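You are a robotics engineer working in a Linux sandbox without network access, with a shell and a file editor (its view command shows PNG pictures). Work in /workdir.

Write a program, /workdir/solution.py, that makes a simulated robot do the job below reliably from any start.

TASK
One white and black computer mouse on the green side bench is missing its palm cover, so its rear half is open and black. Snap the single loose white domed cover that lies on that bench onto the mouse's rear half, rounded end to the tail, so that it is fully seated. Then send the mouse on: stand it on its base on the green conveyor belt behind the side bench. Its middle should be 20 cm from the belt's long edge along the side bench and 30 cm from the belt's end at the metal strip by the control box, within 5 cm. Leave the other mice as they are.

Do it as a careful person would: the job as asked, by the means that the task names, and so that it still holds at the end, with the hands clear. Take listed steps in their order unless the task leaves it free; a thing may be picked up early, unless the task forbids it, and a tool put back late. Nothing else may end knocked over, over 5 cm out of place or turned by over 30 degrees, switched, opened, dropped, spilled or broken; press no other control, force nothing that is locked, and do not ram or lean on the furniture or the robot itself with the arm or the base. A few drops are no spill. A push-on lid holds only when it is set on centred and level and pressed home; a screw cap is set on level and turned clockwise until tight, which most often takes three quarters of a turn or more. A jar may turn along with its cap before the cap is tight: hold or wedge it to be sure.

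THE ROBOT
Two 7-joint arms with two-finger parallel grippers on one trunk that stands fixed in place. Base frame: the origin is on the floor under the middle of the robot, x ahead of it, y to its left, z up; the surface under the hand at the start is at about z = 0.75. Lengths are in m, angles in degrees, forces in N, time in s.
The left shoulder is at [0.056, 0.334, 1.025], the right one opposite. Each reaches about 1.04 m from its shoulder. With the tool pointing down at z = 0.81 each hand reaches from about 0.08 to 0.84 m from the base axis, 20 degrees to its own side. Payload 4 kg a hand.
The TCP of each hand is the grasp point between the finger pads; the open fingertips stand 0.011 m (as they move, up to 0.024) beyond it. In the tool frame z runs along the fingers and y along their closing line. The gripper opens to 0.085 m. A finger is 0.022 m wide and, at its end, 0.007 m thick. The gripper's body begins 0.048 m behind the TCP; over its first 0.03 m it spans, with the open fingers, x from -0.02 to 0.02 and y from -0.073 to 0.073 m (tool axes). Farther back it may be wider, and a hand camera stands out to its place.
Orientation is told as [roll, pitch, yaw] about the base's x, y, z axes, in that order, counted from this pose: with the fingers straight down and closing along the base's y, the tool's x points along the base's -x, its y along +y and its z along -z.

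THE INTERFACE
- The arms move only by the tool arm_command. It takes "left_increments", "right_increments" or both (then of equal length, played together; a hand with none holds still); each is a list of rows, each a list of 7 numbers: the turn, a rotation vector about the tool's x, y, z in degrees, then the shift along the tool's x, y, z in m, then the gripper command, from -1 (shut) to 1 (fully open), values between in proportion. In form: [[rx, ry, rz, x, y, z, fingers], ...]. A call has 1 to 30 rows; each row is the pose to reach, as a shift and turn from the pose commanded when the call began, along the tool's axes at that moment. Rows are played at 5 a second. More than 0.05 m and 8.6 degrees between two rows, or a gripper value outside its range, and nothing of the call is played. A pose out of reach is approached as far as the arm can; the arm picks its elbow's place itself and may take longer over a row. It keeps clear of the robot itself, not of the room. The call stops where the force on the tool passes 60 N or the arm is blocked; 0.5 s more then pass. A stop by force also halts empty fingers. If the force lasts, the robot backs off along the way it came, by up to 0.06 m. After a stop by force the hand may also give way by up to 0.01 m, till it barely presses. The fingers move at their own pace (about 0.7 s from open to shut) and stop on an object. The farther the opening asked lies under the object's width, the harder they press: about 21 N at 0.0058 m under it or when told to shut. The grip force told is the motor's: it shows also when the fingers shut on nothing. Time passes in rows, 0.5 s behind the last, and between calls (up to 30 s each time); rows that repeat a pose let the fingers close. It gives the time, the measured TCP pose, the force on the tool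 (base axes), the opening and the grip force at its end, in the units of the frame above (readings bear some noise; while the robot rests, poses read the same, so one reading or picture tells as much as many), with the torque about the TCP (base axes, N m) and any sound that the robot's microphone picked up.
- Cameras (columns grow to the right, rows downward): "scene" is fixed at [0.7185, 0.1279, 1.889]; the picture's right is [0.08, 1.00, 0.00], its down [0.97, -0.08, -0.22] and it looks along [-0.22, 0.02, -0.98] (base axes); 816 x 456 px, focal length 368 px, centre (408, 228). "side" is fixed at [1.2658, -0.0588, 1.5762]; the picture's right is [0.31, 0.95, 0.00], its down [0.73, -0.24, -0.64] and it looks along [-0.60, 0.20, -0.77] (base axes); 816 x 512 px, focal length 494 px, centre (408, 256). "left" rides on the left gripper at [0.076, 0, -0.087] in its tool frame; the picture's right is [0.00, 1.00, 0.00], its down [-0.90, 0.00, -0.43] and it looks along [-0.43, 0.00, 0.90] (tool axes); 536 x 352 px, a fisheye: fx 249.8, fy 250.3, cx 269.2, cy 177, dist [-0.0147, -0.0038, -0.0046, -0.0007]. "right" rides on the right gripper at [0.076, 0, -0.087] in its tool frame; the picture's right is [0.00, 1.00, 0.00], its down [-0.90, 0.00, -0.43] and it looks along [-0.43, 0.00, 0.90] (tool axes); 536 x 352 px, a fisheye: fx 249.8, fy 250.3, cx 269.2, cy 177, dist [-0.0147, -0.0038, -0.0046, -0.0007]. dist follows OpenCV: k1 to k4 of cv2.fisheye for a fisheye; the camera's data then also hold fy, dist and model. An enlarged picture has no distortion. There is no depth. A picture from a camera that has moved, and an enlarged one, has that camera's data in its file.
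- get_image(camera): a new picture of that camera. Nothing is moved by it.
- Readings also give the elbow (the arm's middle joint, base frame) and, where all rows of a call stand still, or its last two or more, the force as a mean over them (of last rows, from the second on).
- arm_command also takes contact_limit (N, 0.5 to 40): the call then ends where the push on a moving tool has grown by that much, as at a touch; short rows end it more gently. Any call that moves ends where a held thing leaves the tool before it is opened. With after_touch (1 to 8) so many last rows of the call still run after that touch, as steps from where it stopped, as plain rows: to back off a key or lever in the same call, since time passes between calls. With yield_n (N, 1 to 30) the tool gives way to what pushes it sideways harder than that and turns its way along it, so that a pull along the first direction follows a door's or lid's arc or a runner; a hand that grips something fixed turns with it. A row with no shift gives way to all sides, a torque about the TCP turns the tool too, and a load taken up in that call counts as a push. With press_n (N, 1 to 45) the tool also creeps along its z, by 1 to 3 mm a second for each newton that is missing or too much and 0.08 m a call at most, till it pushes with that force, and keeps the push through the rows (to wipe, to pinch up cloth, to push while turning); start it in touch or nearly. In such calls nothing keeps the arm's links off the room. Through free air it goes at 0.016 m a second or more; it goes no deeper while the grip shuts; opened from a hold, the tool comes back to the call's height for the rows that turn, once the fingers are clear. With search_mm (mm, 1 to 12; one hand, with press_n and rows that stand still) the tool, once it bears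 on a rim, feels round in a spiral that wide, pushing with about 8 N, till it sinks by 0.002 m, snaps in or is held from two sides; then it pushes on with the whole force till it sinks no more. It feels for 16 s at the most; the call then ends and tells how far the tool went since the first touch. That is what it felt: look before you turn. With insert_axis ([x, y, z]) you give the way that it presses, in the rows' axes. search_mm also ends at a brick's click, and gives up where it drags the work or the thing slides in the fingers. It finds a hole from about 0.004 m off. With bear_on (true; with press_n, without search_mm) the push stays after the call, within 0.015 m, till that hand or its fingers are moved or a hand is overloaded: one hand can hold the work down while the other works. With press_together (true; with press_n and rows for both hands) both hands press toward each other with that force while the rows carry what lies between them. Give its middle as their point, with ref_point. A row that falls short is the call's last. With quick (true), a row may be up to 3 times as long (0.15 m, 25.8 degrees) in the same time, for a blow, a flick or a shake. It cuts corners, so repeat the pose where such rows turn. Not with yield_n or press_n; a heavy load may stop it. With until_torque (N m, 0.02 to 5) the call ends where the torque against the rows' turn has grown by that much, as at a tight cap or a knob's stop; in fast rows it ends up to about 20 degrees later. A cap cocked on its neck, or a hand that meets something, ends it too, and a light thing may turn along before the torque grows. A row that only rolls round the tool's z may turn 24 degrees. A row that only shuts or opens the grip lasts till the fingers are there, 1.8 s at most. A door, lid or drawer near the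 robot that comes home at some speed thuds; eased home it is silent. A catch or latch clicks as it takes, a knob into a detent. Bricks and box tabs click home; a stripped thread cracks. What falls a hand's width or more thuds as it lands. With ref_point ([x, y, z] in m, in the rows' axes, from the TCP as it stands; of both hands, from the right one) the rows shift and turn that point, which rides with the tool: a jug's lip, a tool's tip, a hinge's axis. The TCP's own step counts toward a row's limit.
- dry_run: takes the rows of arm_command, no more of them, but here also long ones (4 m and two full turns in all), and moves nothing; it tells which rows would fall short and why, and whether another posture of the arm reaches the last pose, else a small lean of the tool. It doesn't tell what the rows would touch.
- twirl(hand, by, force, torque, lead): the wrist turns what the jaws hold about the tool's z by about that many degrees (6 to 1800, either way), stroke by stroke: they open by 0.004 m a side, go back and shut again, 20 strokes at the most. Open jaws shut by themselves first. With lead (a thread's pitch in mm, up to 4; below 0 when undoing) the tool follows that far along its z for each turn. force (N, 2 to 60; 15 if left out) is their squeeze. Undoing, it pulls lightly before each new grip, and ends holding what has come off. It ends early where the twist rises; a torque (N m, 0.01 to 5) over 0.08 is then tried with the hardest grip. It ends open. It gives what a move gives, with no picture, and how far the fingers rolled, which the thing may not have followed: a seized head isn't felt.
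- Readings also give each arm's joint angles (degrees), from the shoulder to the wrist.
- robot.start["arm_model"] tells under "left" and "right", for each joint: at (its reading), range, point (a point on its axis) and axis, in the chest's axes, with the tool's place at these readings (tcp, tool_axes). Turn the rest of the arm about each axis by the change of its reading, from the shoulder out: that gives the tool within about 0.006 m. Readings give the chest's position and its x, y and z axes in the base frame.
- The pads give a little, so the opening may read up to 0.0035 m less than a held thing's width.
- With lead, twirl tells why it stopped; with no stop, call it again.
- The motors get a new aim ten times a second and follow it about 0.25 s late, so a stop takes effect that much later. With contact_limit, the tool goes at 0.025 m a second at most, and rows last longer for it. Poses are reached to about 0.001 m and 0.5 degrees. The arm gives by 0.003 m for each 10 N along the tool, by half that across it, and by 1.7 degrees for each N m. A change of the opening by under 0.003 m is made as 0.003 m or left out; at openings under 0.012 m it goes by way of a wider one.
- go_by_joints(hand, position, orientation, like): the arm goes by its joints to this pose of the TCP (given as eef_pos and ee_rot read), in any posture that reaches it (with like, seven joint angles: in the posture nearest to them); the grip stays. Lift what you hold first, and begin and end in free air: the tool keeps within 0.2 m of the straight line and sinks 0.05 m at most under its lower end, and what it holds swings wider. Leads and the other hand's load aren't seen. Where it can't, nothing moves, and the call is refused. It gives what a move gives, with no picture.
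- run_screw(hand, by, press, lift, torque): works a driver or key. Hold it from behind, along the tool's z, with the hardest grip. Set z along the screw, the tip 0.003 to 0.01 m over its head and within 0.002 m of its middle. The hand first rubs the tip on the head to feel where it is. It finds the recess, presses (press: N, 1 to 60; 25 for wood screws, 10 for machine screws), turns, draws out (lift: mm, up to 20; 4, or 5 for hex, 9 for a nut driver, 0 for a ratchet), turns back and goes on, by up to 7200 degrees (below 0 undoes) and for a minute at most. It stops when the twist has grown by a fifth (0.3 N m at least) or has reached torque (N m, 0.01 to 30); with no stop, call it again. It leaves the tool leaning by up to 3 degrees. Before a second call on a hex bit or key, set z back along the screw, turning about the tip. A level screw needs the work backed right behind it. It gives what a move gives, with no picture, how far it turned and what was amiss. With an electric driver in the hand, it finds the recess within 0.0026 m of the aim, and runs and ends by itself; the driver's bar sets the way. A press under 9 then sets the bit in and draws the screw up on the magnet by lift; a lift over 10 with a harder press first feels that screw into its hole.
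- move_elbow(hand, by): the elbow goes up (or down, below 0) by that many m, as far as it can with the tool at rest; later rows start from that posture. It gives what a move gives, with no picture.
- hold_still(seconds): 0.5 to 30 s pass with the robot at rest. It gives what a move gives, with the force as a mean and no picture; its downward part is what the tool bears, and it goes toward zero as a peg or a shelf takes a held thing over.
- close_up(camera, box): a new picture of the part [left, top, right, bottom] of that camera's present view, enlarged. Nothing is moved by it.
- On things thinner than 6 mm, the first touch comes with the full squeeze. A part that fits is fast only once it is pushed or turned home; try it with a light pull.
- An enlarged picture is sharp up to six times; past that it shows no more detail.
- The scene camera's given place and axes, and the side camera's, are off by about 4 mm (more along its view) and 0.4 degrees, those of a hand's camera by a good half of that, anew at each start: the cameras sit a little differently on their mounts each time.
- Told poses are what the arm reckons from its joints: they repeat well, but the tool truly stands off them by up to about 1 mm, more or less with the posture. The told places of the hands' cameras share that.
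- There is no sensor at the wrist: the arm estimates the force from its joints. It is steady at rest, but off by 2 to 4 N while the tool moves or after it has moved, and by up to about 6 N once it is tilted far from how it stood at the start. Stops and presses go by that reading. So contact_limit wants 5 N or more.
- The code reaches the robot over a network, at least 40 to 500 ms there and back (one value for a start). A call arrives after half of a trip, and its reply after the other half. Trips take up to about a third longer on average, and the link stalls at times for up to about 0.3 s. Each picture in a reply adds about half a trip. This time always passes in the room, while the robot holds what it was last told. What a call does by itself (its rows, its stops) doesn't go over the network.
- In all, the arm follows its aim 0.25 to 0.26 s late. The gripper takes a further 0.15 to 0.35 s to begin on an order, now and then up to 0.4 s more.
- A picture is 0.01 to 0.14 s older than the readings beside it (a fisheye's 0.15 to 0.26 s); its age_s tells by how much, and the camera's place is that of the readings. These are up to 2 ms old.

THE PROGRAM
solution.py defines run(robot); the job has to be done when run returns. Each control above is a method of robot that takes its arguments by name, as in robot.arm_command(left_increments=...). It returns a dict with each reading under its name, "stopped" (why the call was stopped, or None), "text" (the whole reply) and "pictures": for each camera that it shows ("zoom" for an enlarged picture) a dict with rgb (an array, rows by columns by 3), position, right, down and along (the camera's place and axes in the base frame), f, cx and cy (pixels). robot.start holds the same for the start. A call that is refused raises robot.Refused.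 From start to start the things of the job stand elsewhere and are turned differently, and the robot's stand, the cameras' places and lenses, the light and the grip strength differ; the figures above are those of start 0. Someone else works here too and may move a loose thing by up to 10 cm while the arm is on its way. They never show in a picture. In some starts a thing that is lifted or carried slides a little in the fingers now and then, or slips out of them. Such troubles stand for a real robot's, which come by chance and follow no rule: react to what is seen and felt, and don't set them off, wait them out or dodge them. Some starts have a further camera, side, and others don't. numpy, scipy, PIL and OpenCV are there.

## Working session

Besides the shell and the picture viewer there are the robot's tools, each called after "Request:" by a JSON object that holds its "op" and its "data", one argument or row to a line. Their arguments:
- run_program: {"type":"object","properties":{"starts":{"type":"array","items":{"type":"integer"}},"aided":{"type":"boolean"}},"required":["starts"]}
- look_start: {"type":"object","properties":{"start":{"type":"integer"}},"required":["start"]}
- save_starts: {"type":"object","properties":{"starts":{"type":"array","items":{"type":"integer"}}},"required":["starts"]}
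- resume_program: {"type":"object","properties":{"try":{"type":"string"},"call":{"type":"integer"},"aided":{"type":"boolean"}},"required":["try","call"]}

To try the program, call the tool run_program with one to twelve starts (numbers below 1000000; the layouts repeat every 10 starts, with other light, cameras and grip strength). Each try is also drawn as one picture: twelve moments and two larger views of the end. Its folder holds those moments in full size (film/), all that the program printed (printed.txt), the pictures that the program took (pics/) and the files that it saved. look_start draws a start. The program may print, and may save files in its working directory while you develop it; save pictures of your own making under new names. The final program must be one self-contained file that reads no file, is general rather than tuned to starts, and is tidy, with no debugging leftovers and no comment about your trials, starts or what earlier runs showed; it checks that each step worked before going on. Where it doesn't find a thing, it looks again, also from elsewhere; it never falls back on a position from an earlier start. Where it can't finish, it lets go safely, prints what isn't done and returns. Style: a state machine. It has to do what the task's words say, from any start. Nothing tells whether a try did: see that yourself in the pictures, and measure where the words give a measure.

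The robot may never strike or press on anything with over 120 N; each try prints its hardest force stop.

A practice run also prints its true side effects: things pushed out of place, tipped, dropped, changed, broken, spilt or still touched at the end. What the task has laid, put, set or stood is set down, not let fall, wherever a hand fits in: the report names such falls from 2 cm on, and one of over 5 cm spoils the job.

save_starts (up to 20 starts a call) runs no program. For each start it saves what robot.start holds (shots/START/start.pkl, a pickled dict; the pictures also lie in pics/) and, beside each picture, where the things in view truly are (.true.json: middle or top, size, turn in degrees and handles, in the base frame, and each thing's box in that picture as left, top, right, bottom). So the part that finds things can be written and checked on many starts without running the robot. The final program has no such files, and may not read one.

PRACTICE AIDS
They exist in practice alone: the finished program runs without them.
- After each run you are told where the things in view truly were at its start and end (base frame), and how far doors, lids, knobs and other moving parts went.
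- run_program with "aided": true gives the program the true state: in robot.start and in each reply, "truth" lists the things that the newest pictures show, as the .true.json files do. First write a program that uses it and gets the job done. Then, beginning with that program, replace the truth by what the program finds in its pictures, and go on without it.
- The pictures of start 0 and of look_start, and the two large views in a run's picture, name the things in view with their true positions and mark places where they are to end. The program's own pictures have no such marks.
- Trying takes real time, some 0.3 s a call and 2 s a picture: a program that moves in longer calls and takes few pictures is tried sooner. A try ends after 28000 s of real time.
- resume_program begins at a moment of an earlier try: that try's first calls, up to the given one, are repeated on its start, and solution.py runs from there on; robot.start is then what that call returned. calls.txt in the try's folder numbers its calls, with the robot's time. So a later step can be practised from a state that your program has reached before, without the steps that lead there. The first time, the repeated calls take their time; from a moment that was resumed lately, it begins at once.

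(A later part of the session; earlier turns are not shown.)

```bash
cd /workdir/dev; ls -la; wc -l p*.py; cat mk.sh; cat p0_head.py p1_vision.py p2_models.py
```

```text
total 220
drwxr-xr-x 2 agent agent  4096 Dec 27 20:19 .
drwxr-xr-x 8 agent agent  4096 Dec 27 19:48 ..
-rw-r--r-- 1 agent agent  1289 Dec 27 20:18 an.py
-rw-r--r-- 1 agent agent  2733 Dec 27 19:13 base.py
-rw-r--r-- 1 agent agent   384 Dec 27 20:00 ed.py
-rw-r--r-- 1 agent agent  5412 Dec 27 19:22 fitshape.py
-rw-r--r-- 1 agent agent   573 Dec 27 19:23 lib.py
-rwxr-xr-x 1 agent agent   103 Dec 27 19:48 mk.sh
-rw-r--r-- 1 agent agent   544 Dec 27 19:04 mont.py
-rw-r--r-- 1 agent agent   852 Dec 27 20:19 p0_head.py
-rw-r--r-- 1 agent agent  9122 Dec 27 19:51 p1_vision.py
-rw-r--r-- 1 agent agent  1631 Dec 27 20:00 p2_models.py
-rw-r--r-- 1 agent agent  6358 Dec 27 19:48 p3_find.py
-rw-r--r-- 1 agent agent  6904 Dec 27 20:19 p4_arm.py
-rw-r--r-- 1 agent agent 13261 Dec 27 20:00 p5_job.py
-rw-r--r-- 1 agent agent  2287 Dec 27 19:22 shape.pkl
-rw-r--r-- 1 agent agent  2360 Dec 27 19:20 shape.py
-rwxr-xr-x 1 agent agent   191 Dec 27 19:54 show.sh
-rw-r--r-- 1 agent agent  1663 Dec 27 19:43 t_find.py
-rw-r--r-- 1 agent agent 38778 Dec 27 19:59 v1.py
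-rw-r--r-- 1 agent agent 39939 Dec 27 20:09 v2.py
-rw-r--r-- 1 agent agent   646 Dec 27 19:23 x1.py
-rw-r--r-- 1 agent agent   833 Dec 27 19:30 x2.py
-rw-r--r-- 1 agent agent   391 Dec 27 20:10 x3.py
-rw-r--r-- 1 agent agent  1365 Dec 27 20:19 x4.py
-rw-r--r-- 1 agent agent  1579 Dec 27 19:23 x_common.py
-rw-r--r-- 1 agent agent  2722 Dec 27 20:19 x_debug.py
-rw-r--r-- 1 agent agent   271 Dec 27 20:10 x_resume.py
   21 p0_head.py
  187 p1_vision.py
   30 p2_models.py
  118 p3_find.py
  151 p4_arm.py
  312 p5_job.py
  819 total
#!/bin/sh
cd /workdir/dev; cat p[0-9]_*.py "$@" > ../solution.py; python3 -m py_compile ../solution.py
"""Snap the loose palm cover onto the open mouse, then stand the mouse on the conveyor belt."""
from collections import Counter
from contextlib import suppress

import cv2
import numpy as np
from numpy.linalg import inv, norm
from scipy.ndimage import map_coordinates, maximum_filter
from scipy.spatial.distance import cdist
from scipy.spatial.transform import Rotation

BENCH_Z = 0.75
BELT_Z = 0.753
GOAL = np.array([0.20, 0.30, 0.0])      # from the belt's corner: across the belt, along it

MIN_EDGE = 3.0                          # grey levels a pixel that make an edge
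MIN_FIT, GOOD_FIT = 0.6, 0.75           # share of an outline that must lie on edges
# How far a guessed pose may be off: mm along, then degrees about, the thing's own x, y and z.
ON_BENCH = (10, 10, 3, 0.3, 0.3, 15)
IN_HAND = (5, 1.5, 5, 2, 8, 2)
ON_MOUSE = (4, 4, 4, 4, 6, 4)
# ------------------------------------------------------------------ geometry

def pose(position=(0, 0, 0), yaw=0.0, pitch=0.0, roll=0.0):
    """A 4 x 4 pose from a position (m) and angles (degrees) about the fixed axes."""
    T = np.eye(4)
    T[:3, :3] = Rotation.from_euler("xyz", [roll, pitch, yaw], degrees=True).as_matrix()
    T[:3, 3] = position
    return T


def apply(T, points):
    return np.asarray(points) @ T[:3, :3].T + T[:3, 3]


def raised(T, height):
    return pose((0, 0, height)) @ T


def unit(v):
    return v / (norm(v, axis=-1, keepdims=True) + 1e-12)


def heading(T):
    """Direction of a pose's x axis on the bench, in degrees."""
    return np.degrees(np.arctan2(-T[0, 1], T[1, 1]))


def turn_of(T):
    return Rotation.from_matrix(T[:3, :3]).as_rotvec(degrees=True)


def wrap(angle):
    return (angle + 180.0) % 360.0 - 180.0


def difference(A, B, point):
    """Shift (m) of a point of B, and turn (degrees) of B, against A and in A's axes."""
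    D = inv(A) @ B
    return apply(D, point) - point, turn_of(D)


class Picture:
    """A camera picture with its projection."""

    def __init__(self, data, position=None):
        self.rgb = data["rgb"]
        self.eye = np.asarray(data["position"] if position is None else position, float)
        self.axes = np.array([data["right"], data["down"], data["along"]], float)
        self.focal = np.array([data["f"], data.get("fy", data["f"])])
        self.centre = np.array([data["cx"], data["cy"]])
        self.dist = data["dist"] if data.get("model") == "fisheye" else None
        self.size = np.array(self.rgb.shape[1::-1])
        self.white = cv2.GaussianBlur(self.rgb.min(axis=2).astype(np.float32), (0, 0), 1.0)

    def project(self, points):
        q = (np.asarray(points) - self.eye) @ self.axes.T
        if self.dist is None:
            return self.centre + self.focal * q[..., :2] / np.maximum(q[..., 2:], 1e-6)
        radius = norm(q[..., :2], axis=-1, keepdims=True) + 1e-12
        angle = np.arctan2(radius, q[..., 2:])
        bent = angle * (1 + sum(k * angle ** (2 * i + 2) for i, k in enumerate(self.dist)))
        return self.centre + self.focal * q[..., :2] * bent / radius

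    def pixel_size(self, point):
        """Metres to a pixel at that point."""
        return norm(point - self.eye) / self.focal[0]

    def sample(self, image, pixels):
        """Values of a one-channel image at these pixels; NaN outside it."""
        return map_coordinates(image, [pixels[..., 1], pixels[..., 0]], order=1, cval=np.nan)


# -------------------------------------------------------------------- shapes
# The mouse's frame: origin under its middle, x to the tail, z up. The cover is
# described in the same frame, as it sits when it is home.

class Shape:
    """A white domed shell with dark marks on it, as it is outlined in a picture."""

    def __init__(self, stations, marks, open_tail, blind=None):
        """stations: rows of x, half width, rim height, top height (mm), squareness."""
        stations = np.array(stations, float)
        along = np.linspace(0, len(stations) - 1, 3 * len(stations) - 2)
        x, half, rim, top, power = (np.interp(along, np.arange(len(stations)), c)[:, None] for c in stations.T)
        angle = np.linspace(0, np.pi, 31)
        radius = (np.abs(np.cos(angle)) ** power + np.abs(np.sin(angle)) ** power) ** (-1 / power)
        grid = np.stack([x + 0 * angle, half * radius * np.cos(angle),
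                         rim + (top - rim) * radius * np.sin(angle)], axis=-1) / 1000
        index = np.arange(grid.size // 3).reshape(grid.shape[:2])
        du, dv = (np.gradient(grid, axis=a).reshape(-1, 3) for a in (0, 1))
        self.points = grid.reshape(-1, 3)
        self.normals = unit(np.cross(dv, du))
        self.middle = (self.points.min(axis=0) + self.points.max(axis=0)) / 2
        self.links = (np.r_[index[:-1].ravel(), index[:, :-1].ravel()], np.r_[index[1:].ravel(), index[:, 1:].ravel()])
        borders = [(index[0], dv, -du), (index[:, 0], du, -dv), (index[:, -1], du, dv)]
        if open_tail:
            borders.append((index[-1], dv, du))
        # Each edge point: its place, its tangent, the way to its dark side, the surface's normal.
        edges = [np.stack([self.points[i], tangent[i], out[i], self.normals[i]], axis=1) for i, tangent, out in borders]
        marks = np.array(marks) / 1000
        for a, b in zip(marks, marks[1:]):
            count = max(3, int(norm(b - a) / 0.004))
            places = a + np.outer(np.arange(1, count + 1) / (count + 1), b - a)
            edges.append([[p, b - a, marks.mean(axis=0) - p, [0, 0, 1]] for p in places])
        self.edges = np.concatenate(edges)
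        self.blind = blind

    def outline(self, eye):
        """The edge points seen from eye, with the direction to the dark side of each."""
        facing = np.sum(self.normals * unit(eye - self.points), axis=1)
        a, b = (i[facing[self.links[0]] * facing[self.links[1]] < 0] for i in self.links)
        share = (facing[a] / (facing[a] - facing[b]))[:, None]
        place, tangent, out, normal = self.edges.transpose(1, 0, 2)
        view = unit(eye - place)
        across = unit(np.cross(tangent, view))
        across *= np.sign(np.sum(across * out, axis=1))[:, None]
        seen = np.sum(normal * view, axis=1) > 0.05
        points = np.r_[self.points[a] * (1 - share) + self.points[b] * share, place[seen]]
        outward = np.r_[self.normals[a] * (1 - share) + self.normals[b] * share, across[seen]]
        keep = ~self.blind(points) if self.blind else slice(None)
        return points[keep], outward[keep]


def image_outline(shape, picture, T):
    """Model points, their pixels, the image normals there, and weights that even out their density."""
    points, outward = shape.outline(apply(inv(T), picture.eye))
    pixels = picture.project(apply(T, points))
    normals = unit(picture.project(apply(T, points + 1e-4 * outward)) - pixels)
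    weights = 1 / np.sum(cdist(points, points) < 0.0025, axis=1)
    return points, pixels, normals, weights


def nearest_edges(picture, pixels, normals, reach):
    """Distance (px) along each normal to the best light-to-dark edge; NaN where there is none."""
    steps = np.arange(-reach, reach + 0.01, 0.5)
    profile = picture.sample(picture.white, pixels[:, None] + normals[:, None] * steps[None, :, None])
    slope = np.nan_to_num(-2 * np.gradient(profile, axis=1), nan=-1)
    best = np.clip(np.argmax(slope * np.exp(-0.5 * (steps / reach) ** 2), axis=1), 1, len(steps) - 2)
    before, peak, after = (slope[np.arange(len(pixels)), best + i] for i in (-1, 0, 1))
    fine = np.clip(0.5 * (before - after) / np.minimum(before - 2 * peak + after, -1e-6), -1, 1)
    return np.where((peak > MIN_EDGE) & (peak >= before) & (peak >= after), steps[best] + 0.5 * fine, np.nan)


def fit(shape, picture, guess, spread, reach=0.005):
    """Lay the shape's outline on the picture's edges.

    spread tells how far the guess may be off: mm along and degrees about the base's axes, turned to
    the shape's heading. Returns the pose and the share of the outline that found an edge.
    """
    frame = pose(apply(guess, shape.middle), yaw=heading(guess))
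    pixel = picture.pixel_size(frame[:3, 3])
    spread = np.asarray(spread, float)

    def moved(change):
        return frame @ pose(change[:3] / 1000, *change[:2:-1]) @ inv(frame) @ guess

    change = np.zeros(6)
    for window in np.geomspace(max(reach / pixel, 3.0), 3.0, 8):
        points, pixels, normals, weights = image_outline(shape, picture, moved(change))
        offset = nearest_edges(picture, pixels, normals, window)
        found = ~np.isnan(offset)
        if found.sum() < 12:
            return guess, 0.0
        slopes = np.stack([np.sum((picture.project(apply(moved(change + 0.01 * e), points)) - pixels) * normals, axis=1)
                           for e in np.eye(6)], axis=1)[found] / 0.01
        scale, step = window / 4, np.zeros(6)
        for _ in range(4):
            trust = weights[found] / (scale ** 2 + (offset[found] - slopes @ step) ** 2)
            step = np.linalg.solve(slopes.T * trust @ slopes + np.diag(spread ** -2),
                                   slopes.T * trust @ offset[found] - change * spread ** -2)
        change += step
    points, pixels, normals, weights = image_outline(shape, picture, moved(change))
    offset = nearest_edges(picture, pixels, normals, max(3.0, 0.0008 / pixel))
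    near = np.nan_to_num(np.abs(offset), nan=np.inf) < max(1.0, 0.0004 / pixel)
    return moved(change), float(weights[near].sum() / weights.sum())



def best_fit(shape, picture, guess, spread):
    """Fit from the guess and, while the outline lies badly, from places round it."""
    best = guess, 0.0
    for shift in [(0, 0, 0), (1, 0, 0), (-1, 0, 0), (0, 1, 0), (0, -1, 0), (0, 0, 1), (0, 0, -1)]:
        rough, _ = fit(shape, picture, guess @ pose(np.multiply(shift, spread[:3]) / 1000), spread)
        best = max(best, fit(shape, picture, rough, spread, reach=0.002), key=lambda f: f[1])
        if best[1] > GOOD_FIT:
            break
    return best

COVER = Shape(
    [(14.1, 32.7, 16.7, 40.3, 2.5), (20.7, 32.9, 15.8, 40.3, 2.5), (27.7, 32.8, 14.7, 39.5, 2.5),
     (34.7, 32.0, 13.7, 37.7, 2.5), (41.7, 29.8, 12.5, 34.7, 2.5), (47.7, 26.8, 11.6, 31.2, 2.5),
     (52.7, 22.9, 10.9, 27.4, 2.5), (56.7, 18.8, 10.3, 23.4, 2.5), (59.8, 14.6, 9.9, 19.7, 2.5),
     (61.8, 10.5, 9.6, 16.5, 2.5), (62.9, 6.8, 9.4, 14.3, 2.5), (63.6, 1.0, 9.3, 10.5, 2.5)],
    marks=[(36.3, 3.5, 37.6), (31.1, 0, 39.3), (36.3, -3.5, 37.6)],            # the logo's arrow
    open_tail=False)
NOSE = Shape(
    [(-64.0, 10.7, 14.6, 20.5, 3.3), (-61.7, 18.7, 16.1, 21.1, 3.2), (-57.4, 25.1, 17.7, 22.5, 3.1),
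     (-51.1, 28.8, 19.1, 24.7, 3.0), (-40.7, 30.3, 21.2, 28.0, 2.9), (-28.4, 30.9, 23.5, 31.4, 2.85),
     (-14.1, 31.1, 26.1, 35.4, 2.8), (2.75, 31.4, 28.3, 39.0, 2.75)],
    marks=[(0, 5.0, 37.5), (-28, 5.4, 31.0), (-53.9, 4.5, 23.2),                # the wheel's slot
           (-53.9, -4.5, 23.2), (-28, -5.4, 31.0), (0, -5.0, 37.5)],
    open_tail=True,
    blind=lambda p: (p[:, 1] < -0.026) & (p[:, 0] > -0.052) & (p[:, 0] < 0.001))  # the thumb buttons

# The cover lying on its rim, with its middle over the origin.
LYING = pose((0, 0, 0.0114), pitch=-8.6) @ pose((-0.0387, 0, -0.0249))


def at_rest(shape, T):
    """The pose of the mouse or the cover resting on the bench, with the place and the heading of T."""
    rest = LYING if shape is COVER else np.eye(4)
    return pose((*(T @ inv(rest))[:2, 3], BENCH_Z), heading(T)) @ rest


def lies_flat(cover):
    shift, turn = difference(at_rest(COVER, cover), cover, COVER.middle)
    return norm(shift) < 0.012 and norm(turn) < 4
```

```bash
cd /workdir/dev; cat p3_find.py p4_arm.py
```

```text
# ------------------------------------------------------------------- finding

def plan_view(picture, frame, xs, ys):
    """The picture as seen from above: colours over a grid in the frame's xy plane, NaN out of view."""
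    grid = np.stack(np.meshgrid(xs, ys, [0.0], indexing="ij"), axis=-1)[:, :, 0]
    pixels = picture.project(apply(frame, grid))
    blur = 0.4 * (xs[1] - xs[0]) / picture.pixel_size(apply(frame, grid.mean(axis=(0, 1))))
    rgb = cv2.GaussianBlur(picture.rgb.astype(np.float32), (0, 0), blur)
    return np.stack([picture.sample(rgb[..., c], pixels) for c in range(3)], axis=-1)


def find_belt(picture):
    """The belt's corner at the metal strip and the side bench, x across the belt and y along it; or None.

    The strip is a long light bar with the belt beside it; the belt is a yellower green than the bench.
    """
    cell = 0.004
    xs, ys = np.arange(0.3, 1.3, cell), np.arange(-0.65, 0.75, cell)
    best, corner = 0.0, None

    def ahead(image, rows, columns):
        return np.roll(image, (-rows, -columns), axis=(0, 1))

    def mean_ahead(image, rows, columns):
        return cv2.blur(np.nan_to_num(image), (columns, rows), anchor=(0, 0), borderType=cv2.BORDER_CONSTANT)

    for yaw in np.arange(-20, 21, 2):
        frame = pose((0, 0, BELT_Z), yaw)
        red, green, blue = plan_view(picture, frame, xs, ys).transpose(2, 0, 1) + 1
        is_green = green > 1.15 * red
        blueness = (blue - red) / np.maximum(green - red, 5)
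        strip = np.clip((ahead(red, 0, -3) - ahead(red, 0, 3)) / 60, 0, 1) * ahead(is_green, 0, 3)
        seam = np.clip((ahead(blueness, -3, 0) - ahead(blueness, 3, 0)) / 0.15, -1, 1)
        seam *= ahead(is_green, -3, 0) & ahead(is_green, 3, 0)
        bar = mean_ahead(strip, 90, 1) - 0.5 * ahead(mean_ahead(strip, 20, 1), -22, 0)
        score = cv2.GaussianBlur(np.clip(bar, 0, 1) * np.clip(mean_ahead(seam, 1, 105), 0, 1), (0, 0), 2)
        i, j = np.unravel_index(np.argmax(score), score.shape)
        if score[i, j] > best:
            best, corner = score[i, j], frame @ pose((xs[i], ys[j], 0))
    return corner if best > 0.25 else None


def white_spots(picture, low, high):
    """Middles of the white patches of about a cover's size within a rectangle of the bench."""
    cell, rim = 0.003, 0.06
    xs, ys = (np.arange(a - rim, b + rim, cell) for a, b in zip(low, high))
    white = plan_view(picture, pose((0, 0, BENCH_Z + 0.022)), xs, ys).min(axis=2)
    white = np.nan_to_num(white, nan=30.0)
    spots = cv2.GaussianBlur(white, (0, 0), 0.016 / cell) - cv2.GaussianBlur(white, (0, 0), 0.036 / cell)
    peaks = np.argwhere((spots == maximum_filter(spots, 11)) & (spots > 10))
    places = [np.array([xs[i], ys[j]]) for i, j in sorted(peaks, key=lambda p: -spots[tuple(p)])]
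    return [p for p in places if np.all(p > low) and np.all(p < high)][:12]


def match(shape, picture, spot, rest, spread):
    """The best fit of a shape lying in the attitude rest at a white spot, whatever its heading."""
    centred = pose((*-apply(rest, shape.middle)[:2], BENCH_Z)) @ rest
    shifts = np.array([(x, y, 0) for x in np.arange(-3, 4) for y in np.arange(-3, 4)]) * 0.003
    middle = np.r_[spot, BENCH_Z + 0.022]
    image_shifts = picture.project(middle + shifts) - picture.project(middle)
    side = max(0.0025 / picture.pixel_size(middle), 1.5)
    guesses = []
    for yaw in range(0, 360, 12):
        guess = pose((*spot, 0), yaw) @ centred
        _, pixels, normals, weights = image_outline(shape, picture, guess)
        inner, outer = (picture.sample(picture.white, pixels + way * side * normals + image_shifts[:, None])
                        for way in (-1, 1))
        contrast = np.nan_to_num(np.clip(2 * (inner - outer) / (inner + 20), -1, 1)) @ weights / weights.sum()
        guesses.append((contrast.max(), pose(shifts[contrast.argmax()]) @ guess))
    guesses.sort(key=lambda g: -g[0])
    if guesses[0][0] < 0.4:
        return None, 0.0
    return max((fit(shape, picture, guess, spread) for _, guess in guesses[:3]), key=lambda f: f[1])


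def colours(picture, T, points_mm):
    """Colours at points of a thing, one row each."""
    pixels = picture.project(apply(T, np.array(points_mm) / 1000))
    return np.stack([picture.sample(picture.rgb[..., c].astype(np.float32), pixels) for c in range(3)], axis=1)


def is_open(picture, mouse):
    """Is the mouse's rear half dark against its buttons?"""
    rear = colours(picture, mouse, [(x, y, 33 - 0.3 * (x - 22)) for x in (24, 32, 40) for y in (-16, -5, 5, 16)])
    front = colours(picture, mouse, [(x, y, 34 + 0.25 * x) for x in (-35, -22, -8) for y in (-18, 18)])
    return np.median(rear.min(axis=1)) < 0.5 * np.median(front.min(axis=1))


def has_yellow_keys(picture, mouse):
    red, green, blue = colours(picture, mouse, [(x, 0, 38.5 + 0.2 * x) for x in (-6, -10, -14)]).T
    return np.max((np.minimum(red, green) - blue) / (green + 20)) > 0.15


def lies_alone(picture, cover):
    """Is the cover white all over, with the green of the bench round it?"""
    _, pixels, normals, weights = image_outline(COVER, picture, cover)
    middle = picture.project(apply(cover, COVER.middle))
    inside = picture.sample(picture.white, middle + 0.7 * (pixels - middle))
    around = pixels + unit(pixels - middle) * 0.012 / picture.pixel_size(cover[:3, 3])
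    red, green = (picture.sample(picture.rgb[..., c].astype(np.float32), around) for c in (0, 1))
    return (np.percentile(inside, 10) > 0.6 * np.median(inside)
            and np.average(green > 1.15 * red, weights=weights) > 0.6)


def find_things(picture, low, high):
    """The mice and the loose covers within a rectangle of the bench, each kind with its best fit first."""
    mice, covers = [], []
    for spot in white_spots(picture, low, high):
        mouse, score = match(NOSE, picture, spot, np.eye(4), ON_BENCH)
        if score > MIN_FIT and has_yellow_keys(picture, mouse):
            mice.append((score, mouse))
            continue
        cover, score = match(COVER, picture, spot, LYING, ON_BENCH)
        if score > MIN_FIT and lies_alone(picture, cover):
            covers.append((score, cover))
    mice, covers = ([T for _, T in sorted(found, key=lambda f: -f[0])] for found in (mice, covers))
    return mice, [c for c in covers if all(norm(difference(m, c, COVER.middle)[0][:2]) > 0.03 for m in mice)]


# ----------------------------------------------------------------------- arm

DOWN = pose(pitch=180)                  # the tool with its fingers straight down
CAMERA_MOUNT = np.array([0.0757, 0.0, -0.087])
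WRIST = np.array([0.0, 0.0, -0.31])     # in the tool's frame
REACH = 0.70                            # from the shoulder to the wrist, with the elbow still bent
PARK_JOINTS = [-55, 25, -55, 92, 20, 73, 115]
MAX_ROLL = 165                          # of the last joint
CLEAR_Z = BENCH_Z + 0.13                # a TCP this high passes over all that lies on the bench
OPEN, SHUT = 1.0, -1.0


def box_round(view, points, margin):
    """The part of a picture that shows these points."""
    pixels = view.project(points)
    pad = margin / view.pixel_size(np.mean(points, axis=0))
    low = np.clip(pixels.min(axis=0) - pad, 0, view.size - 40)
    high = np.clip(pixels.max(axis=0) + pad, low + 40, view.size)
    return [int(v) for v in (*low, *high)]


class Arm:
    """One arm, moved by poses of its tool in the base frame."""

    def __init__(self, robot, hand):
        self.robot, self.hand = robot, hand
        self.side = 1 if hand == "left" else -1
        self.reply = start = robot.start
        self.shoulder = start["chest position"] + np.dot(start["arm_model"][hand]["point"][1], start["chest axes"])
        self.camera_axes = Picture(start["pictures"][hand]).axes @ self.tool[:3, :3]
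        self.camera_mount = CAMERA_MOUNT.copy()
        self.grip = OPEN
        self.heard_snap = False

    def reading(self, name):
        return self.reply[f"{self.hand}_{name}"]

    @property
    def tool(self):
        return pose(self.reading("eef_pos"), *self.reading("ee_rot")[::-1]) @ DOWN

    def bearing(self, point):
        """Direction from the shoulder to a point, in degrees."""
        x, y = point[:2] - self.shoulder[:2]
        return np.degrees(np.arctan2(y, x))

    def roll(self, T):
        """About how far the last joint stands from its middle with the tool at this pose."""
        return wrap(heading(T) - self.bearing(T[:3, 3]) - 150 * self.side)

    def reaches(self, T):
        return norm(apply(T, WRIST) - self.shoulder) < REACH

    def play(self, rows, **options):
        rows = [[*map(float, row), self.grip] for row in rows]
        self.reply = self.robot.arm_command(**{f"{self.hand}_increments": rows}, **options)
        self.heard_snap |= any(line.startswith("heard") and "snap" in line for line in self.reply["text"].splitlines())
        return self.reply["stopped"]

    def move(self, target, step=0.03, **options):
        """Go straight to a pose, turning the way that the wrist allows. Returns why it was stopped, or None."""
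        start = self.tool
        spin = wrap(heading(target) - heading(start))
        if abs(spin) > 25:
            allowed = (self.roll(target) + self.side * self.reading("joint angles")[6]
                       + self.bearing(target[:3, 3]) - self.bearing(start[:3, 3]))
            spin += 360 * round((allowed - spin) / 360)
        tilt = turn_of(inv(pose(yaw=spin) @ start) @ target)
        shift = target[:3, 3] - start[:3, 3]
        count = int(max(np.hypot(spin, norm(tilt)) / 7, norm(shift) / step)) + 1
        path = []
        for share in np.arange(1, count + 1) / count:
            T = pose(yaw=share * spin) @ start
            T[:3, :3] = T[:3, :3] @ Rotation.from_rotvec(share * tilt, degrees=True).as_matrix()
            T[:3, 3] = start[:3, 3] + share * shift
            path.append(T)
        for first in range(0, count, 24):
            ways = inv(self.tool) @ path[first:first + 24]
            rows = [[*turn_of(way), *way[:3, 3]] for way in ways]
            stopped = self.play(rows + rows[-1:], **options)
            if stopped:
                return stopped
        return None

    def is_at(self, T, tolerance=0.003):
        shift, turn = difference(self.tool, T, np.zeros(3))
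        return norm(shift) < tolerance and norm(turn) < 3

    def rise_to(self, height):
        """Bring the TCP up to a height, unless it is higher."""
        rise = height - self.tool[2, 3]
        return self.move(raised(self.tool, rise), step=0.015) if rise > 0.002 else None

    def travel(self, target):
        """Go to a pose with an empty hand, by a way above the things on the bench."""
        self.rise_to(CLEAR_Z)
        self.move(raised(target, max(CLEAR_Z - target[2, 3], 0)), step=0.04)
        if target[2, 3] < CLEAR_Z - 0.001:
            self.move(target, step=0.02)

    def park(self):
        """Go to the robot's own side, out of the cameras' way, with the elbow up and out."""
        place = self.shoulder + (0.42, 0.12 * self.side, 0)
        yaw = self.bearing(place) + 40 * self.side
        target = pose(place, yaw) @ DOWN
        joints = self.reading("joint angles")
        if joints[1] < 0 or joints[2] > 0:
            self.rise_to(place[2] - 0.05)
            with suppress(self.robot.Refused):
                self.reply = self.robot.go_by_joints(hand=self.hand, position=place.tolist(),
                                                     orientation=[0, 0, float(yaw)], like=PARK_JOINTS)
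        if not self.is_at(target, 0.01):
            self.travel(target)

    def fingers(self, grip):
        self.grip = grip
        self.play(np.zeros((2, 6)))

    def press_down(self, force):
        self.play(np.zeros((8, 6)), press_n=float(force), insert_axis=[float(v) for v in -self.tool[2, :3]])

    def holds(self):
        """Do the fingers grip something as wide as the mouse or its cover?"""
        return self.grip == SHUT and 0.056 < self.reading("finger_gap") < 0.072

    def view(self):
        data = self.robot.get_image(camera=self.hand)["pictures"][self.hand]
        return Picture(data, apply(self.tool, self.camera_mount))

    def close_up(self, points, margin):
        """An enlarged picture of these points from the hand's camera."""
        view = Picture(self.robot.start["pictures"][self.hand], apply(self.tool, self.camera_mount))
        view.axes = self.camera_axes @ self.tool[:3, :3].T
        reply = self.robot.close_up(camera=self.hand, box=box_round(view, points, margin))
        return Picture(reply["pictures"]["zoom"], view.eye)

    def measure(self, shape, guess, spread):
        """The pose of a thing near a guess; or None."""
        found, score = best_fit(shape, self.close_up(apply(guess, shape.points), 0.018), guess, spread)
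        return found if score > MIN_FIT else None

    def measure_at_rest(self, shape, guess):
        """The same for a thing that rests on the bench, whose known height corrects the camera's place."""
        found = self.measure(shape, at_rest(shape, guess), ON_BENCH)
        if found is None:
            return None
        error = found[2, 3] - at_rest(shape, found)[2, 3]
        self.camera_mount -= error * self.tool[2, :3]
        return raised(found, -error)
```

```bash
cd /workdir/dev; cat p5_job.py; cat x_debug.py x4.py ed.py show.sh
```

```text
# ----------------------------------------------------------------------- job

FINGERTIP = 0.017                       # beyond the TCP, when the fingers span a mouse
SHUT_FINGERTIP = 0.024
# The tool in the cover's frame: across its widest part, with the fingertips down at its rim.
COVER_GRASP = inv(LYING) @ pose((-0.012, 0, FINGERTIP + 0.0006)) @ DOWN
# The tool in the mouse's frame, with the shut fingertips flat on the cover.
PRESS_POSE = pose((0.031, 0, 0.0387), pitch=14) @ DOWN @ pose((0, 0, -SHUT_FINGERTIP))
COVER_LIFT, MOUSE_LIFT = 0.046, 0.022
MAX_VISITS = 8


def mouse_grasp(lean, toward_tail):
    """The tool in the mouse's frame, gripping behind the thumb buttons and leaning away from its camera."""
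    tip = (0.016 if toward_tail else 0.027, 0, 0.006 + 0.011 * np.sin(np.radians(lean)))
    return pose(tip, 0 if toward_tail else 180, lean) @ DOWN @ pose((0, 0, -FINGERTIP))


class GiveUp(Exception):
    pass


class Job:
    """The state machine: each state does one step, checks it and returns the next state."""

    def __init__(self, robot):
        self.robot = robot
        self.left, self.right = Arm(robot, "left"), Arm(robot, "right")
        self.arm = self.left
        self.belt = self.mouse = self.cover = None
        self.held = None                # the carried thing in the tool's frame
        self.seated = self.delivered = False
        self.visits = Counter()

    def run(self):
        state = self.survey
        try:
            while state:
                self.visits[state.__name__] += 1
                if self.visits[state.__name__] > MAX_VISITS:
                    raise GiveUp(f"the step '{state.__name__}' keeps failing")
                state = state()
        except (GiveUp, self.robot.Refused) as reason:
            self.let_go()
            undone = "the mouse is not in its place on the belt"
            print(f"Not done: {undone if self.seated else 'the cover is not seated and ' + undone} ({reason}).")
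        else:
            print("Done: the cover is seated and the mouse stands on the belt.")

    # Looking

    @property
    def goal(self):
        return apply(self.belt, GOAL)

    def fixed_cameras(self):
        return [camera for camera in ("side", "scene") if camera in self.robot.start["pictures"]]

    def search_area(self):
        """Two corners of the rectangle to search: the side bench, later the belt up to the goal as well."""
        corners = apply(self.belt, [(x, y, 0) for x in (-0.3, 0.3 if self.seated else 0.06) for y in (-0.1, 0.5)])
        return corners[:, :2].min(axis=0), corners[:, :2].max(axis=0)

    def views(self):
        """Pictures of the search area: from the fixed cameras, then from the hand at several places."""
        low, high = self.search_area()
        corners = [(x, y, BENCH_Z) for x in (low[0], high[0]) for y in (low[1], high[1])]
        for camera in self.fixed_cameras():
            box = box_round(Picture(self.robot.start["pictures"][camera]), corners, 0.06)
            yield Picture(self.robot.close_up(camera=camera, box=box)["pictures"]["zoom"])
        for along in (0.3, 0.1):
            for turn in (90, 170):
                place = apply(self.belt, (-0.13, along, 0.2))
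                self.arm.travel(pose(place, self.arm.bearing(place) + turn * self.arm.side) @ DOWN)
                yield self.arm.view()

    def pick_out(self, picture, low, high):
        """Our mouse and the loose cover within a rectangle of the bench, or None for each."""
        mice, covers = find_things(picture, low, high)
        if self.seated:
            mice = [m for m in mice if norm(m[:2, 3] - self.mouse[:2, 3]) < 0.12]
        else:
            mice = [m for m in mice if is_open(picture, m) or apply(inv(self.belt), m[:3, 3])[0] < 0]
        return next(iter(mice), None), next(iter(covers), None)

    def look_closely(self, shape, last):
        """The mouse or the cover by the hand's camera, at its last place or near it; or None."""
        if shape is COVER and not lies_flat(last):
            return self.arm.measure(COVER, last, ON_MOUSE)
        found = self.arm.measure_at_rest(shape, last)
        if found is None:
            middle = apply(last, shape.middle)[:2]
            mouse, cover = self.pick_out(self.arm.view(), middle - 0.14, middle + 0.14)
            found = mouse if shape is NOSE else cover
        return found

    def seat_error(self):
        """How far the cover is from its seat: mm and degrees in the mouse's axes."""
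        shift, turn = difference(self.mouse, self.cover, COVER.middle)
        return shift * 1000, turn

    def is_in_line(self):
        """Does the cover sit square over its catches?"""
        shift, turn = self.seat_error()
        return abs(shift[0]) < 1.8 and abs(shift[1]) < 1.2 and shift[2] < 3.5 and norm(turn) < 5

    def is_flush(self):
        return self.is_in_line() and self.seat_error()[0][2] < 1.0

    def measure_both(self, spread):
        """Measure the mouse and the cover from one place, so that the camera's errors cancel."""
        mouse = self.arm.measure_at_rest(NOSE, self.mouse)
        cover = self.arm.measure(COVER, self.cover, spread)
        if mouse is None or cover is None:
            return False
        self.mouse, self.cover = mouse, cover
        return True

    # Handling

    def use(self, arm):
        (self.right if arm is self.left else self.left).park()
        self.arm = arm

    def take(self, shape, thing, grasp):
        """Close in on a thing, looking again on the way, and grip it. Returns its pose, or None."""
        arm = self.arm
        arm.travel(raised(thing @ grasp, CLEAR_Z - (thing @ grasp)[2, 3]))
        for _ in range(4):
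            thing = self.look_closely(shape, thing)
            if thing is None:
                return None
            target = thing @ grasp
            above = target @ pose((0, 0, -0.04))
            if arm.is_at(above, 0.005):
                break
            if norm(arm.tool[:2, 3] - above[:2, 3]) > 0.04 or abs(wrap(heading(above) - heading(arm.tool))) > 25:
                arm.travel(above)
            else:
                arm.move(above, step=0.02)
        else:
            return None
        arm.move(above)
        arm.move(target, step=0.004, contact_limit=8)
        if arm.is_at(target):
            arm.fingers(SHUT)
        if not arm.holds():
            self.back_off()
            return None
        self.held = inv(arm.tool) @ thing
        return thing

    def back_off(self, distance=0.045):
        """Open the fingers and draw them back."""
        self.arm.fingers(OPEN)
        self.arm.move(self.arm.tool @ pose((0, 0, -distance)), step=0.01)
        self.held = None

    def lower(self, target):
        """Lower what is held until it touches, to a little under this pose at the most."""
        self.arm.move(raised(target, 0.008), step=0.01, contact_limit=8)
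        self.arm.move(raised(target, -0.008), step=0.001, contact_limit=6)

    def let_go(self):
        """Set down what is held and take both hands away."""
        try:
            if self.arm.holds():
                thing = self.arm.tool @ self.held
                self.lower(raised(self.arm.tool, BENCH_Z - apply(thing, (COVER.points))[:, 2].min()))
            self.back_off()
            self.arm.park()
        except self.robot.Refused as reason:
            print(f"The hand could not be taken away: {reason}")

    # States

    def survey(self):
        """Find the belt's corner, the mouse and the cover."""
        self.left.park()
        self.right.park()
        for camera in self.fixed_cameras():
            if self.belt is None:
                self.belt = find_belt(Picture(self.robot.get_image(camera=camera)["pictures"][camera]))
        if self.belt is None:
            return self.survey
        mouse = cover = None
        for picture in self.views():
            seen = self.pick_out(picture, *self.search_area())
            mouse, cover = (new if old is None else old for old, new in zip((mouse, cover), seen))
            if mouse is not None and (self.seated or cover is not None):
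                self.mouse, self.cover = mouse, mouse if self.seated else cover
                return self.pick_mouse if self.seated else self.pick_cover
        return self.survey

    def pick_cover(self):
        """Grip the cover, with the hand whose wrist can turn it to the mouse, and lift it."""
        def strain(arm):
            at_cover, at_mouse = (abs(arm.roll(T @ COVER_GRASP)) for T in (self.cover, self.mouse))
            return at_cover > MAX_ROLL, max(at_cover, at_mouse) + (0 if arm is self.left else 20)

        self.use(min(self.left, self.right, key=strain))
        cover = self.take(COVER, self.cover, COVER_GRASP)
        if cover is None:
            return self.survey
        self.cover = cover
        self.arm.move(raised(self.arm.tool, COVER_LIFT), step=0.012)
        return self.align_cover

    def align_cover(self):
        """Bring the cover over its seat and lower it in stages, measuring both before each."""
        arm = self.arm
        for height in (0.034, 0.03, 0.018, 0.018, 0.018):
            arm.move(raised(self.mouse @ inv(self.held), height), step=0.02)
            if not arm.holds():
                self.back_off()
                return self.survey
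            mouse = self.look_closely(NOSE, self.mouse)
            self.cover = arm.measure(COVER, arm.tool @ self.held, IN_HAND)
            if mouse is None or self.cover is None:
                raise GiveUp("lost")
            self.mouse, self.held = mouse, inv(arm.tool) @ self.cover
            shift, turn = self.seat_error()
            if height < 0.02 and norm(shift[:2]) < 1.0 and norm(turn) < 2:
                return self.set_cover
        return self.align_cover

    def set_cover(self):
        """Set the cover on its catches and let go of it."""
        arm = self.arm
        arm.heard_snap = False
        seat = self.mouse @ inv(self.held)
        arm.move(raised(seat, 0.008), step=0.003)
        arm.move(raised(seat, -0.003), step=0.001, contact_limit=6)
        self.cover = arm.tool @ self.held
        if not (self.measure_both(IN_HAND) and self.is_in_line()):
            arm.move(raised(arm.tool, 0.02), step=0.005)
            return self.align_cover
        self.back_off()
        return self.inspect

    def inspect(self):
        """See whether the cover is home."""
        if not self.measure_both(ON_MOUSE):
            return self.survey
        if self.is_flush() and self.arm.heard_snap:
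            self.seated = True
            return self.pick_mouse
        return self.press_cover if self.is_in_line() else self.pick_cover

    def press_cover(self):
        """Press the cover home with the shut fingertips."""
        arm = self.arm
        target = self.mouse @ PRESS_POSE
        arm.move(raised(target, 0.025))
        arm.fingers(SHUT)
        arm.move(raised(target, 0.008), step=0.005)
        arm.move(raised(target, -0.004), step=0.001, contact_limit=6)
        arm.press_down(30)
        arm.move(raised(target, 0.02), step=0.005)
        arm.fingers(OPEN)
        arm.move(raised(self.mouse @ COVER_GRASP, 0.045))
        return self.inspect

    def stand_at_goal(self, arm, grasp):
        """The mouse's pose at the goal in which the gripping hand leans toward its shoulder."""
        return pose(self.goal, arm.bearing(self.goal) + 180 - heading(grasp))

    def pick_mouse(self):
        """Grip the mouse, with the hand leaning as far as the reach to the goal needs, and lift it."""
        arm = min(self.left, self.right, key=lambda a: norm(self.goal - a.shoulder))
        toward_tail = abs(arm.roll(self.mouse)) < 90
        grasps = [mouse_grasp(lean, toward_tail) for lean in range(0, 41, 2)]
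        grasp = next((g for g in grasps if arm.reaches(self.stand_at_goal(arm, g) @ g)), grasps[-1])
        self.use(arm)
        mouse = self.take(NOSE, self.mouse, grasp)
        if mouse is None:
            return self.survey
        self.mouse = mouse
        arm.move(raised(arm.tool, MOUSE_LIFT), step=0.008)
        return self.place_mouse

    def place_mouse(self):
        """Carry the mouse low, along the bench and then across the belt, and set it down at the goal."""
        arm = self.arm
        stand = self.stand_at_goal(arm, inv(self.held))
        across = apply(inv(self.belt), self.mouse[:3, 3])[0]
        corner = pose(apply(self.belt, (across, GOAL[1], 0)), heading(stand))
        for way_point in (corner, stand):
            arm.move(raised(way_point @ inv(self.held), MOUSE_LIFT), step=0.02)
            self.mouse = arm.tool @ self.held
            if not arm.holds():
                self.back_off()
                return self.survey
        self.lower(stand @ inv(self.held))
        self.mouse = self.cover = stand
        self.back_off(0.06)
        return self.check_mouse

    def check_mouse(self):
        """See that the mouse stands at the goal, and take the hand away."""
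        if not self.measure_both(ON_MOUSE):
            return self.survey
        if norm(self.mouse[:2, 3] - self.goal[:2]) > 0.025:
            return self.pick_mouse
        self.arm.park()
        return None


def run(robot):
    Job(robot).run()


import builtins
_log=[]
def print(*a): _log.append(' '.join(map(str,a)))
np.set_printoptions(precision=1,suppress=True,linewidth=200)
def _P(T): return '-' if T is None else '[%.1f %.1f %.1f|%.1f %.1f %.1f]'%(*T[:3,3]*1e3,*Rotation.from_matrix(T[:3,:3]).as_euler('xyz',degrees=True))
def _wrap(cls,name,after,before=None):
    f=getattr(cls,name)
    def g(self,*a,**k):
        if before: before(self,*a,**k)
        r=f(self,*a,**k)
        if after: after(self,r,*a,**k)
        return r
    g.__name__=name; setattr(cls,name,g)
def _play(A,r,rows,**k):
    R=A.reply; ex=[l for l in R['text'].split('\n') if not l.startswith(('left_', 'right_','left joints','right joints', 'chest', 'clock','stopped','truth'))]
    j=A.reading('joint angles')
    print('  mv',A.hand[0],'t%.0f'%R['clock'],len(rows),_P(A.tool@DOWN),'F',np.array(A.reading('force')),'g%.1f/%.0f'%(A.reading('finger_gap')*1e3,A.reading('finger_force')),'j',*['%.0f'%v for v in j],'roll %.0f'%A.roll(A.tool),''.join(x[0] for x in k),(r or '')[:70],str(ex)[:150] if ex else '')
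_wrap(Arm,'play',_play)
_fit=best_fit; _sc=[0]
def best_fit(*a,**k):
    r=_fit(*a,**k); _sc[0]=r; return r
_wrap(Arm,'measure',lambda A,r,sh,g,sp: print('  ms','cover' if sh is COVER else 'nose','%.2f'%_sc[0][1],_P(_sc[0][0]),'d',difference(g,_sc[0][0],sh.middle)[0]*1e3))
_wrap(Job,'pick_out',lambda J,r,*a: print('  pick_out',_P(r[0]),_P(r[1])))
_wrap(Job,'measure_both',lambda J,r,*a: print('  both',r,*J.seat_error()))
for _n in [n for n in Job.__dict__ if list(Job.__dict__).index(n)>=list(Job.__dict__).index('survey') and callable(getattr(Job,n)) and not n.startswith('_') and n!='stand_at_goal']:
    _wrap(Job,_n,None,lambda J,_n=_n: print('ST',_n))
def _truth(J):
    r=J.robot.get_image(camera=J.arm.hand)
    if 'truth' in r: print('  truth',[(o['name'][:8],o['centre'],o['yaw'],o['tilt']) for o in r['truth'] if 'centre' in o and o['name'] in('white palm cover','finished mouse')])
_wrap(Job,'measure_both',lambda J,r,*a: 'truth' in J.robot.start and _truth(J))
def run(robot):
    _fill(robot); J=Job(robot)
    if 'setup' in globals(): setup(J)
    try: J.run()
    finally:
        print('SUM',dict(J.visits),'goal',J.goal*1e3 if J.belt is not None else None,'t',J.arm.reply['clock'])
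        open('log.txt','w').write('\n'.join(_log)+'\n'); builtins.print(_log[-2][:150]); builtins.print(' '.join(l[3:].replace('_cover','C').replace('_mouse','M') for l in _log if l.startswith('ST ')))
def _fill(robot):
    if 'scene' not in robot.start.get('pictures',{}):
        P={}
        for c in ('scene','side','left','right'):
            try: P[c]=robot.get_image(camera=c)['pictures'][c]
            except robot.Refused: pass
        robot.start['pictures']=P
def setup(J):
    key=int(abs(J.robot.start['left_eef_pos'][0])*1e4); rng=np.random.default_rng(key); out=[]
    def align():
        arm=J.arm; s=rng.choice([.7,.8,.9,1.,1.]); h=.034 if s<1 else rng.choice([.034,.018])
        hover=raised(J.mouse@inv(J.held),.034)
        if s==1:
            arm.move(hover); m=J.look_closely(NOSE,J.mouse); J.mouse=m if m is not None else J.mouse
            arm.move(raised(J.mouse@inv(J.held),h))
        else:
            T=hover.copy(); T[:2,3]=arm.tool[:2,3]*(1-s)+s*hover[:2,3]; arm.move(T)
        J.back_off(); arm.rise_to(CLEAR_Z); arm.close_up(apply(arm.tool,[[0,0,.11]]),.09)
        r=J.robot.get_image(camera='scene')
        t={o['name']:o for o in r['truth'] if o['name'] in('white palm cover','finished mouse') and o['centre'][0]<J.goal[0]-.15 and abs(o['centre'][1])<.3}
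        r=J.robot.get_image(camera=arm.hand)
        t.update({o['name']:o for o in r['truth'] if o['name'] in('white palm cover','finished mouse') and o['centre'][0]<J.goal[0]-.15 and abs(o['centre'][1])<.3})
        c=t.get('white palm cover'); 
        builtins.print('drop',s,h,c and (apply(inv(J.mouse),c['centre'])*1e3,wrap(c['yaw']+90-heading(J.mouse)).round(),c['tilt']))
        return J.survey if c and c['centre'][2]<.764 and c['tilt']<12 and J.visits['survey']<4 else None
    align.__name__='align_cover'; J.align_cover=align
def sub(f,a,b):
    f='/workdir/dev/'+f; s=open(f).read(); assert s.count(a)==1,(f,a,s.count(a)); open(f,'w').write(s.replace(a,b))
def cut(f,a,b,new):
    "replace from the start of a up to (not including) b"
    f='/workdir/dev/'+f; s=open(f).read(); assert s.count(a)==1,(f,a,s.count(a)); i=s.index(a); j=len(s) if b is None else s.index(b,i+1); open(f,'w').write(s[:i]+new+s[j:])
#!/bin/sh
grep -v '^ *$' /workdir/runs/$1*/log.txt | sed 's/stopped in row/@/; s/(left hand)://; s/(right hand)://; s/the force on the tool changed.*/touch/; s/j4,6,7/j/' | cut -c1-${2:-150}
```

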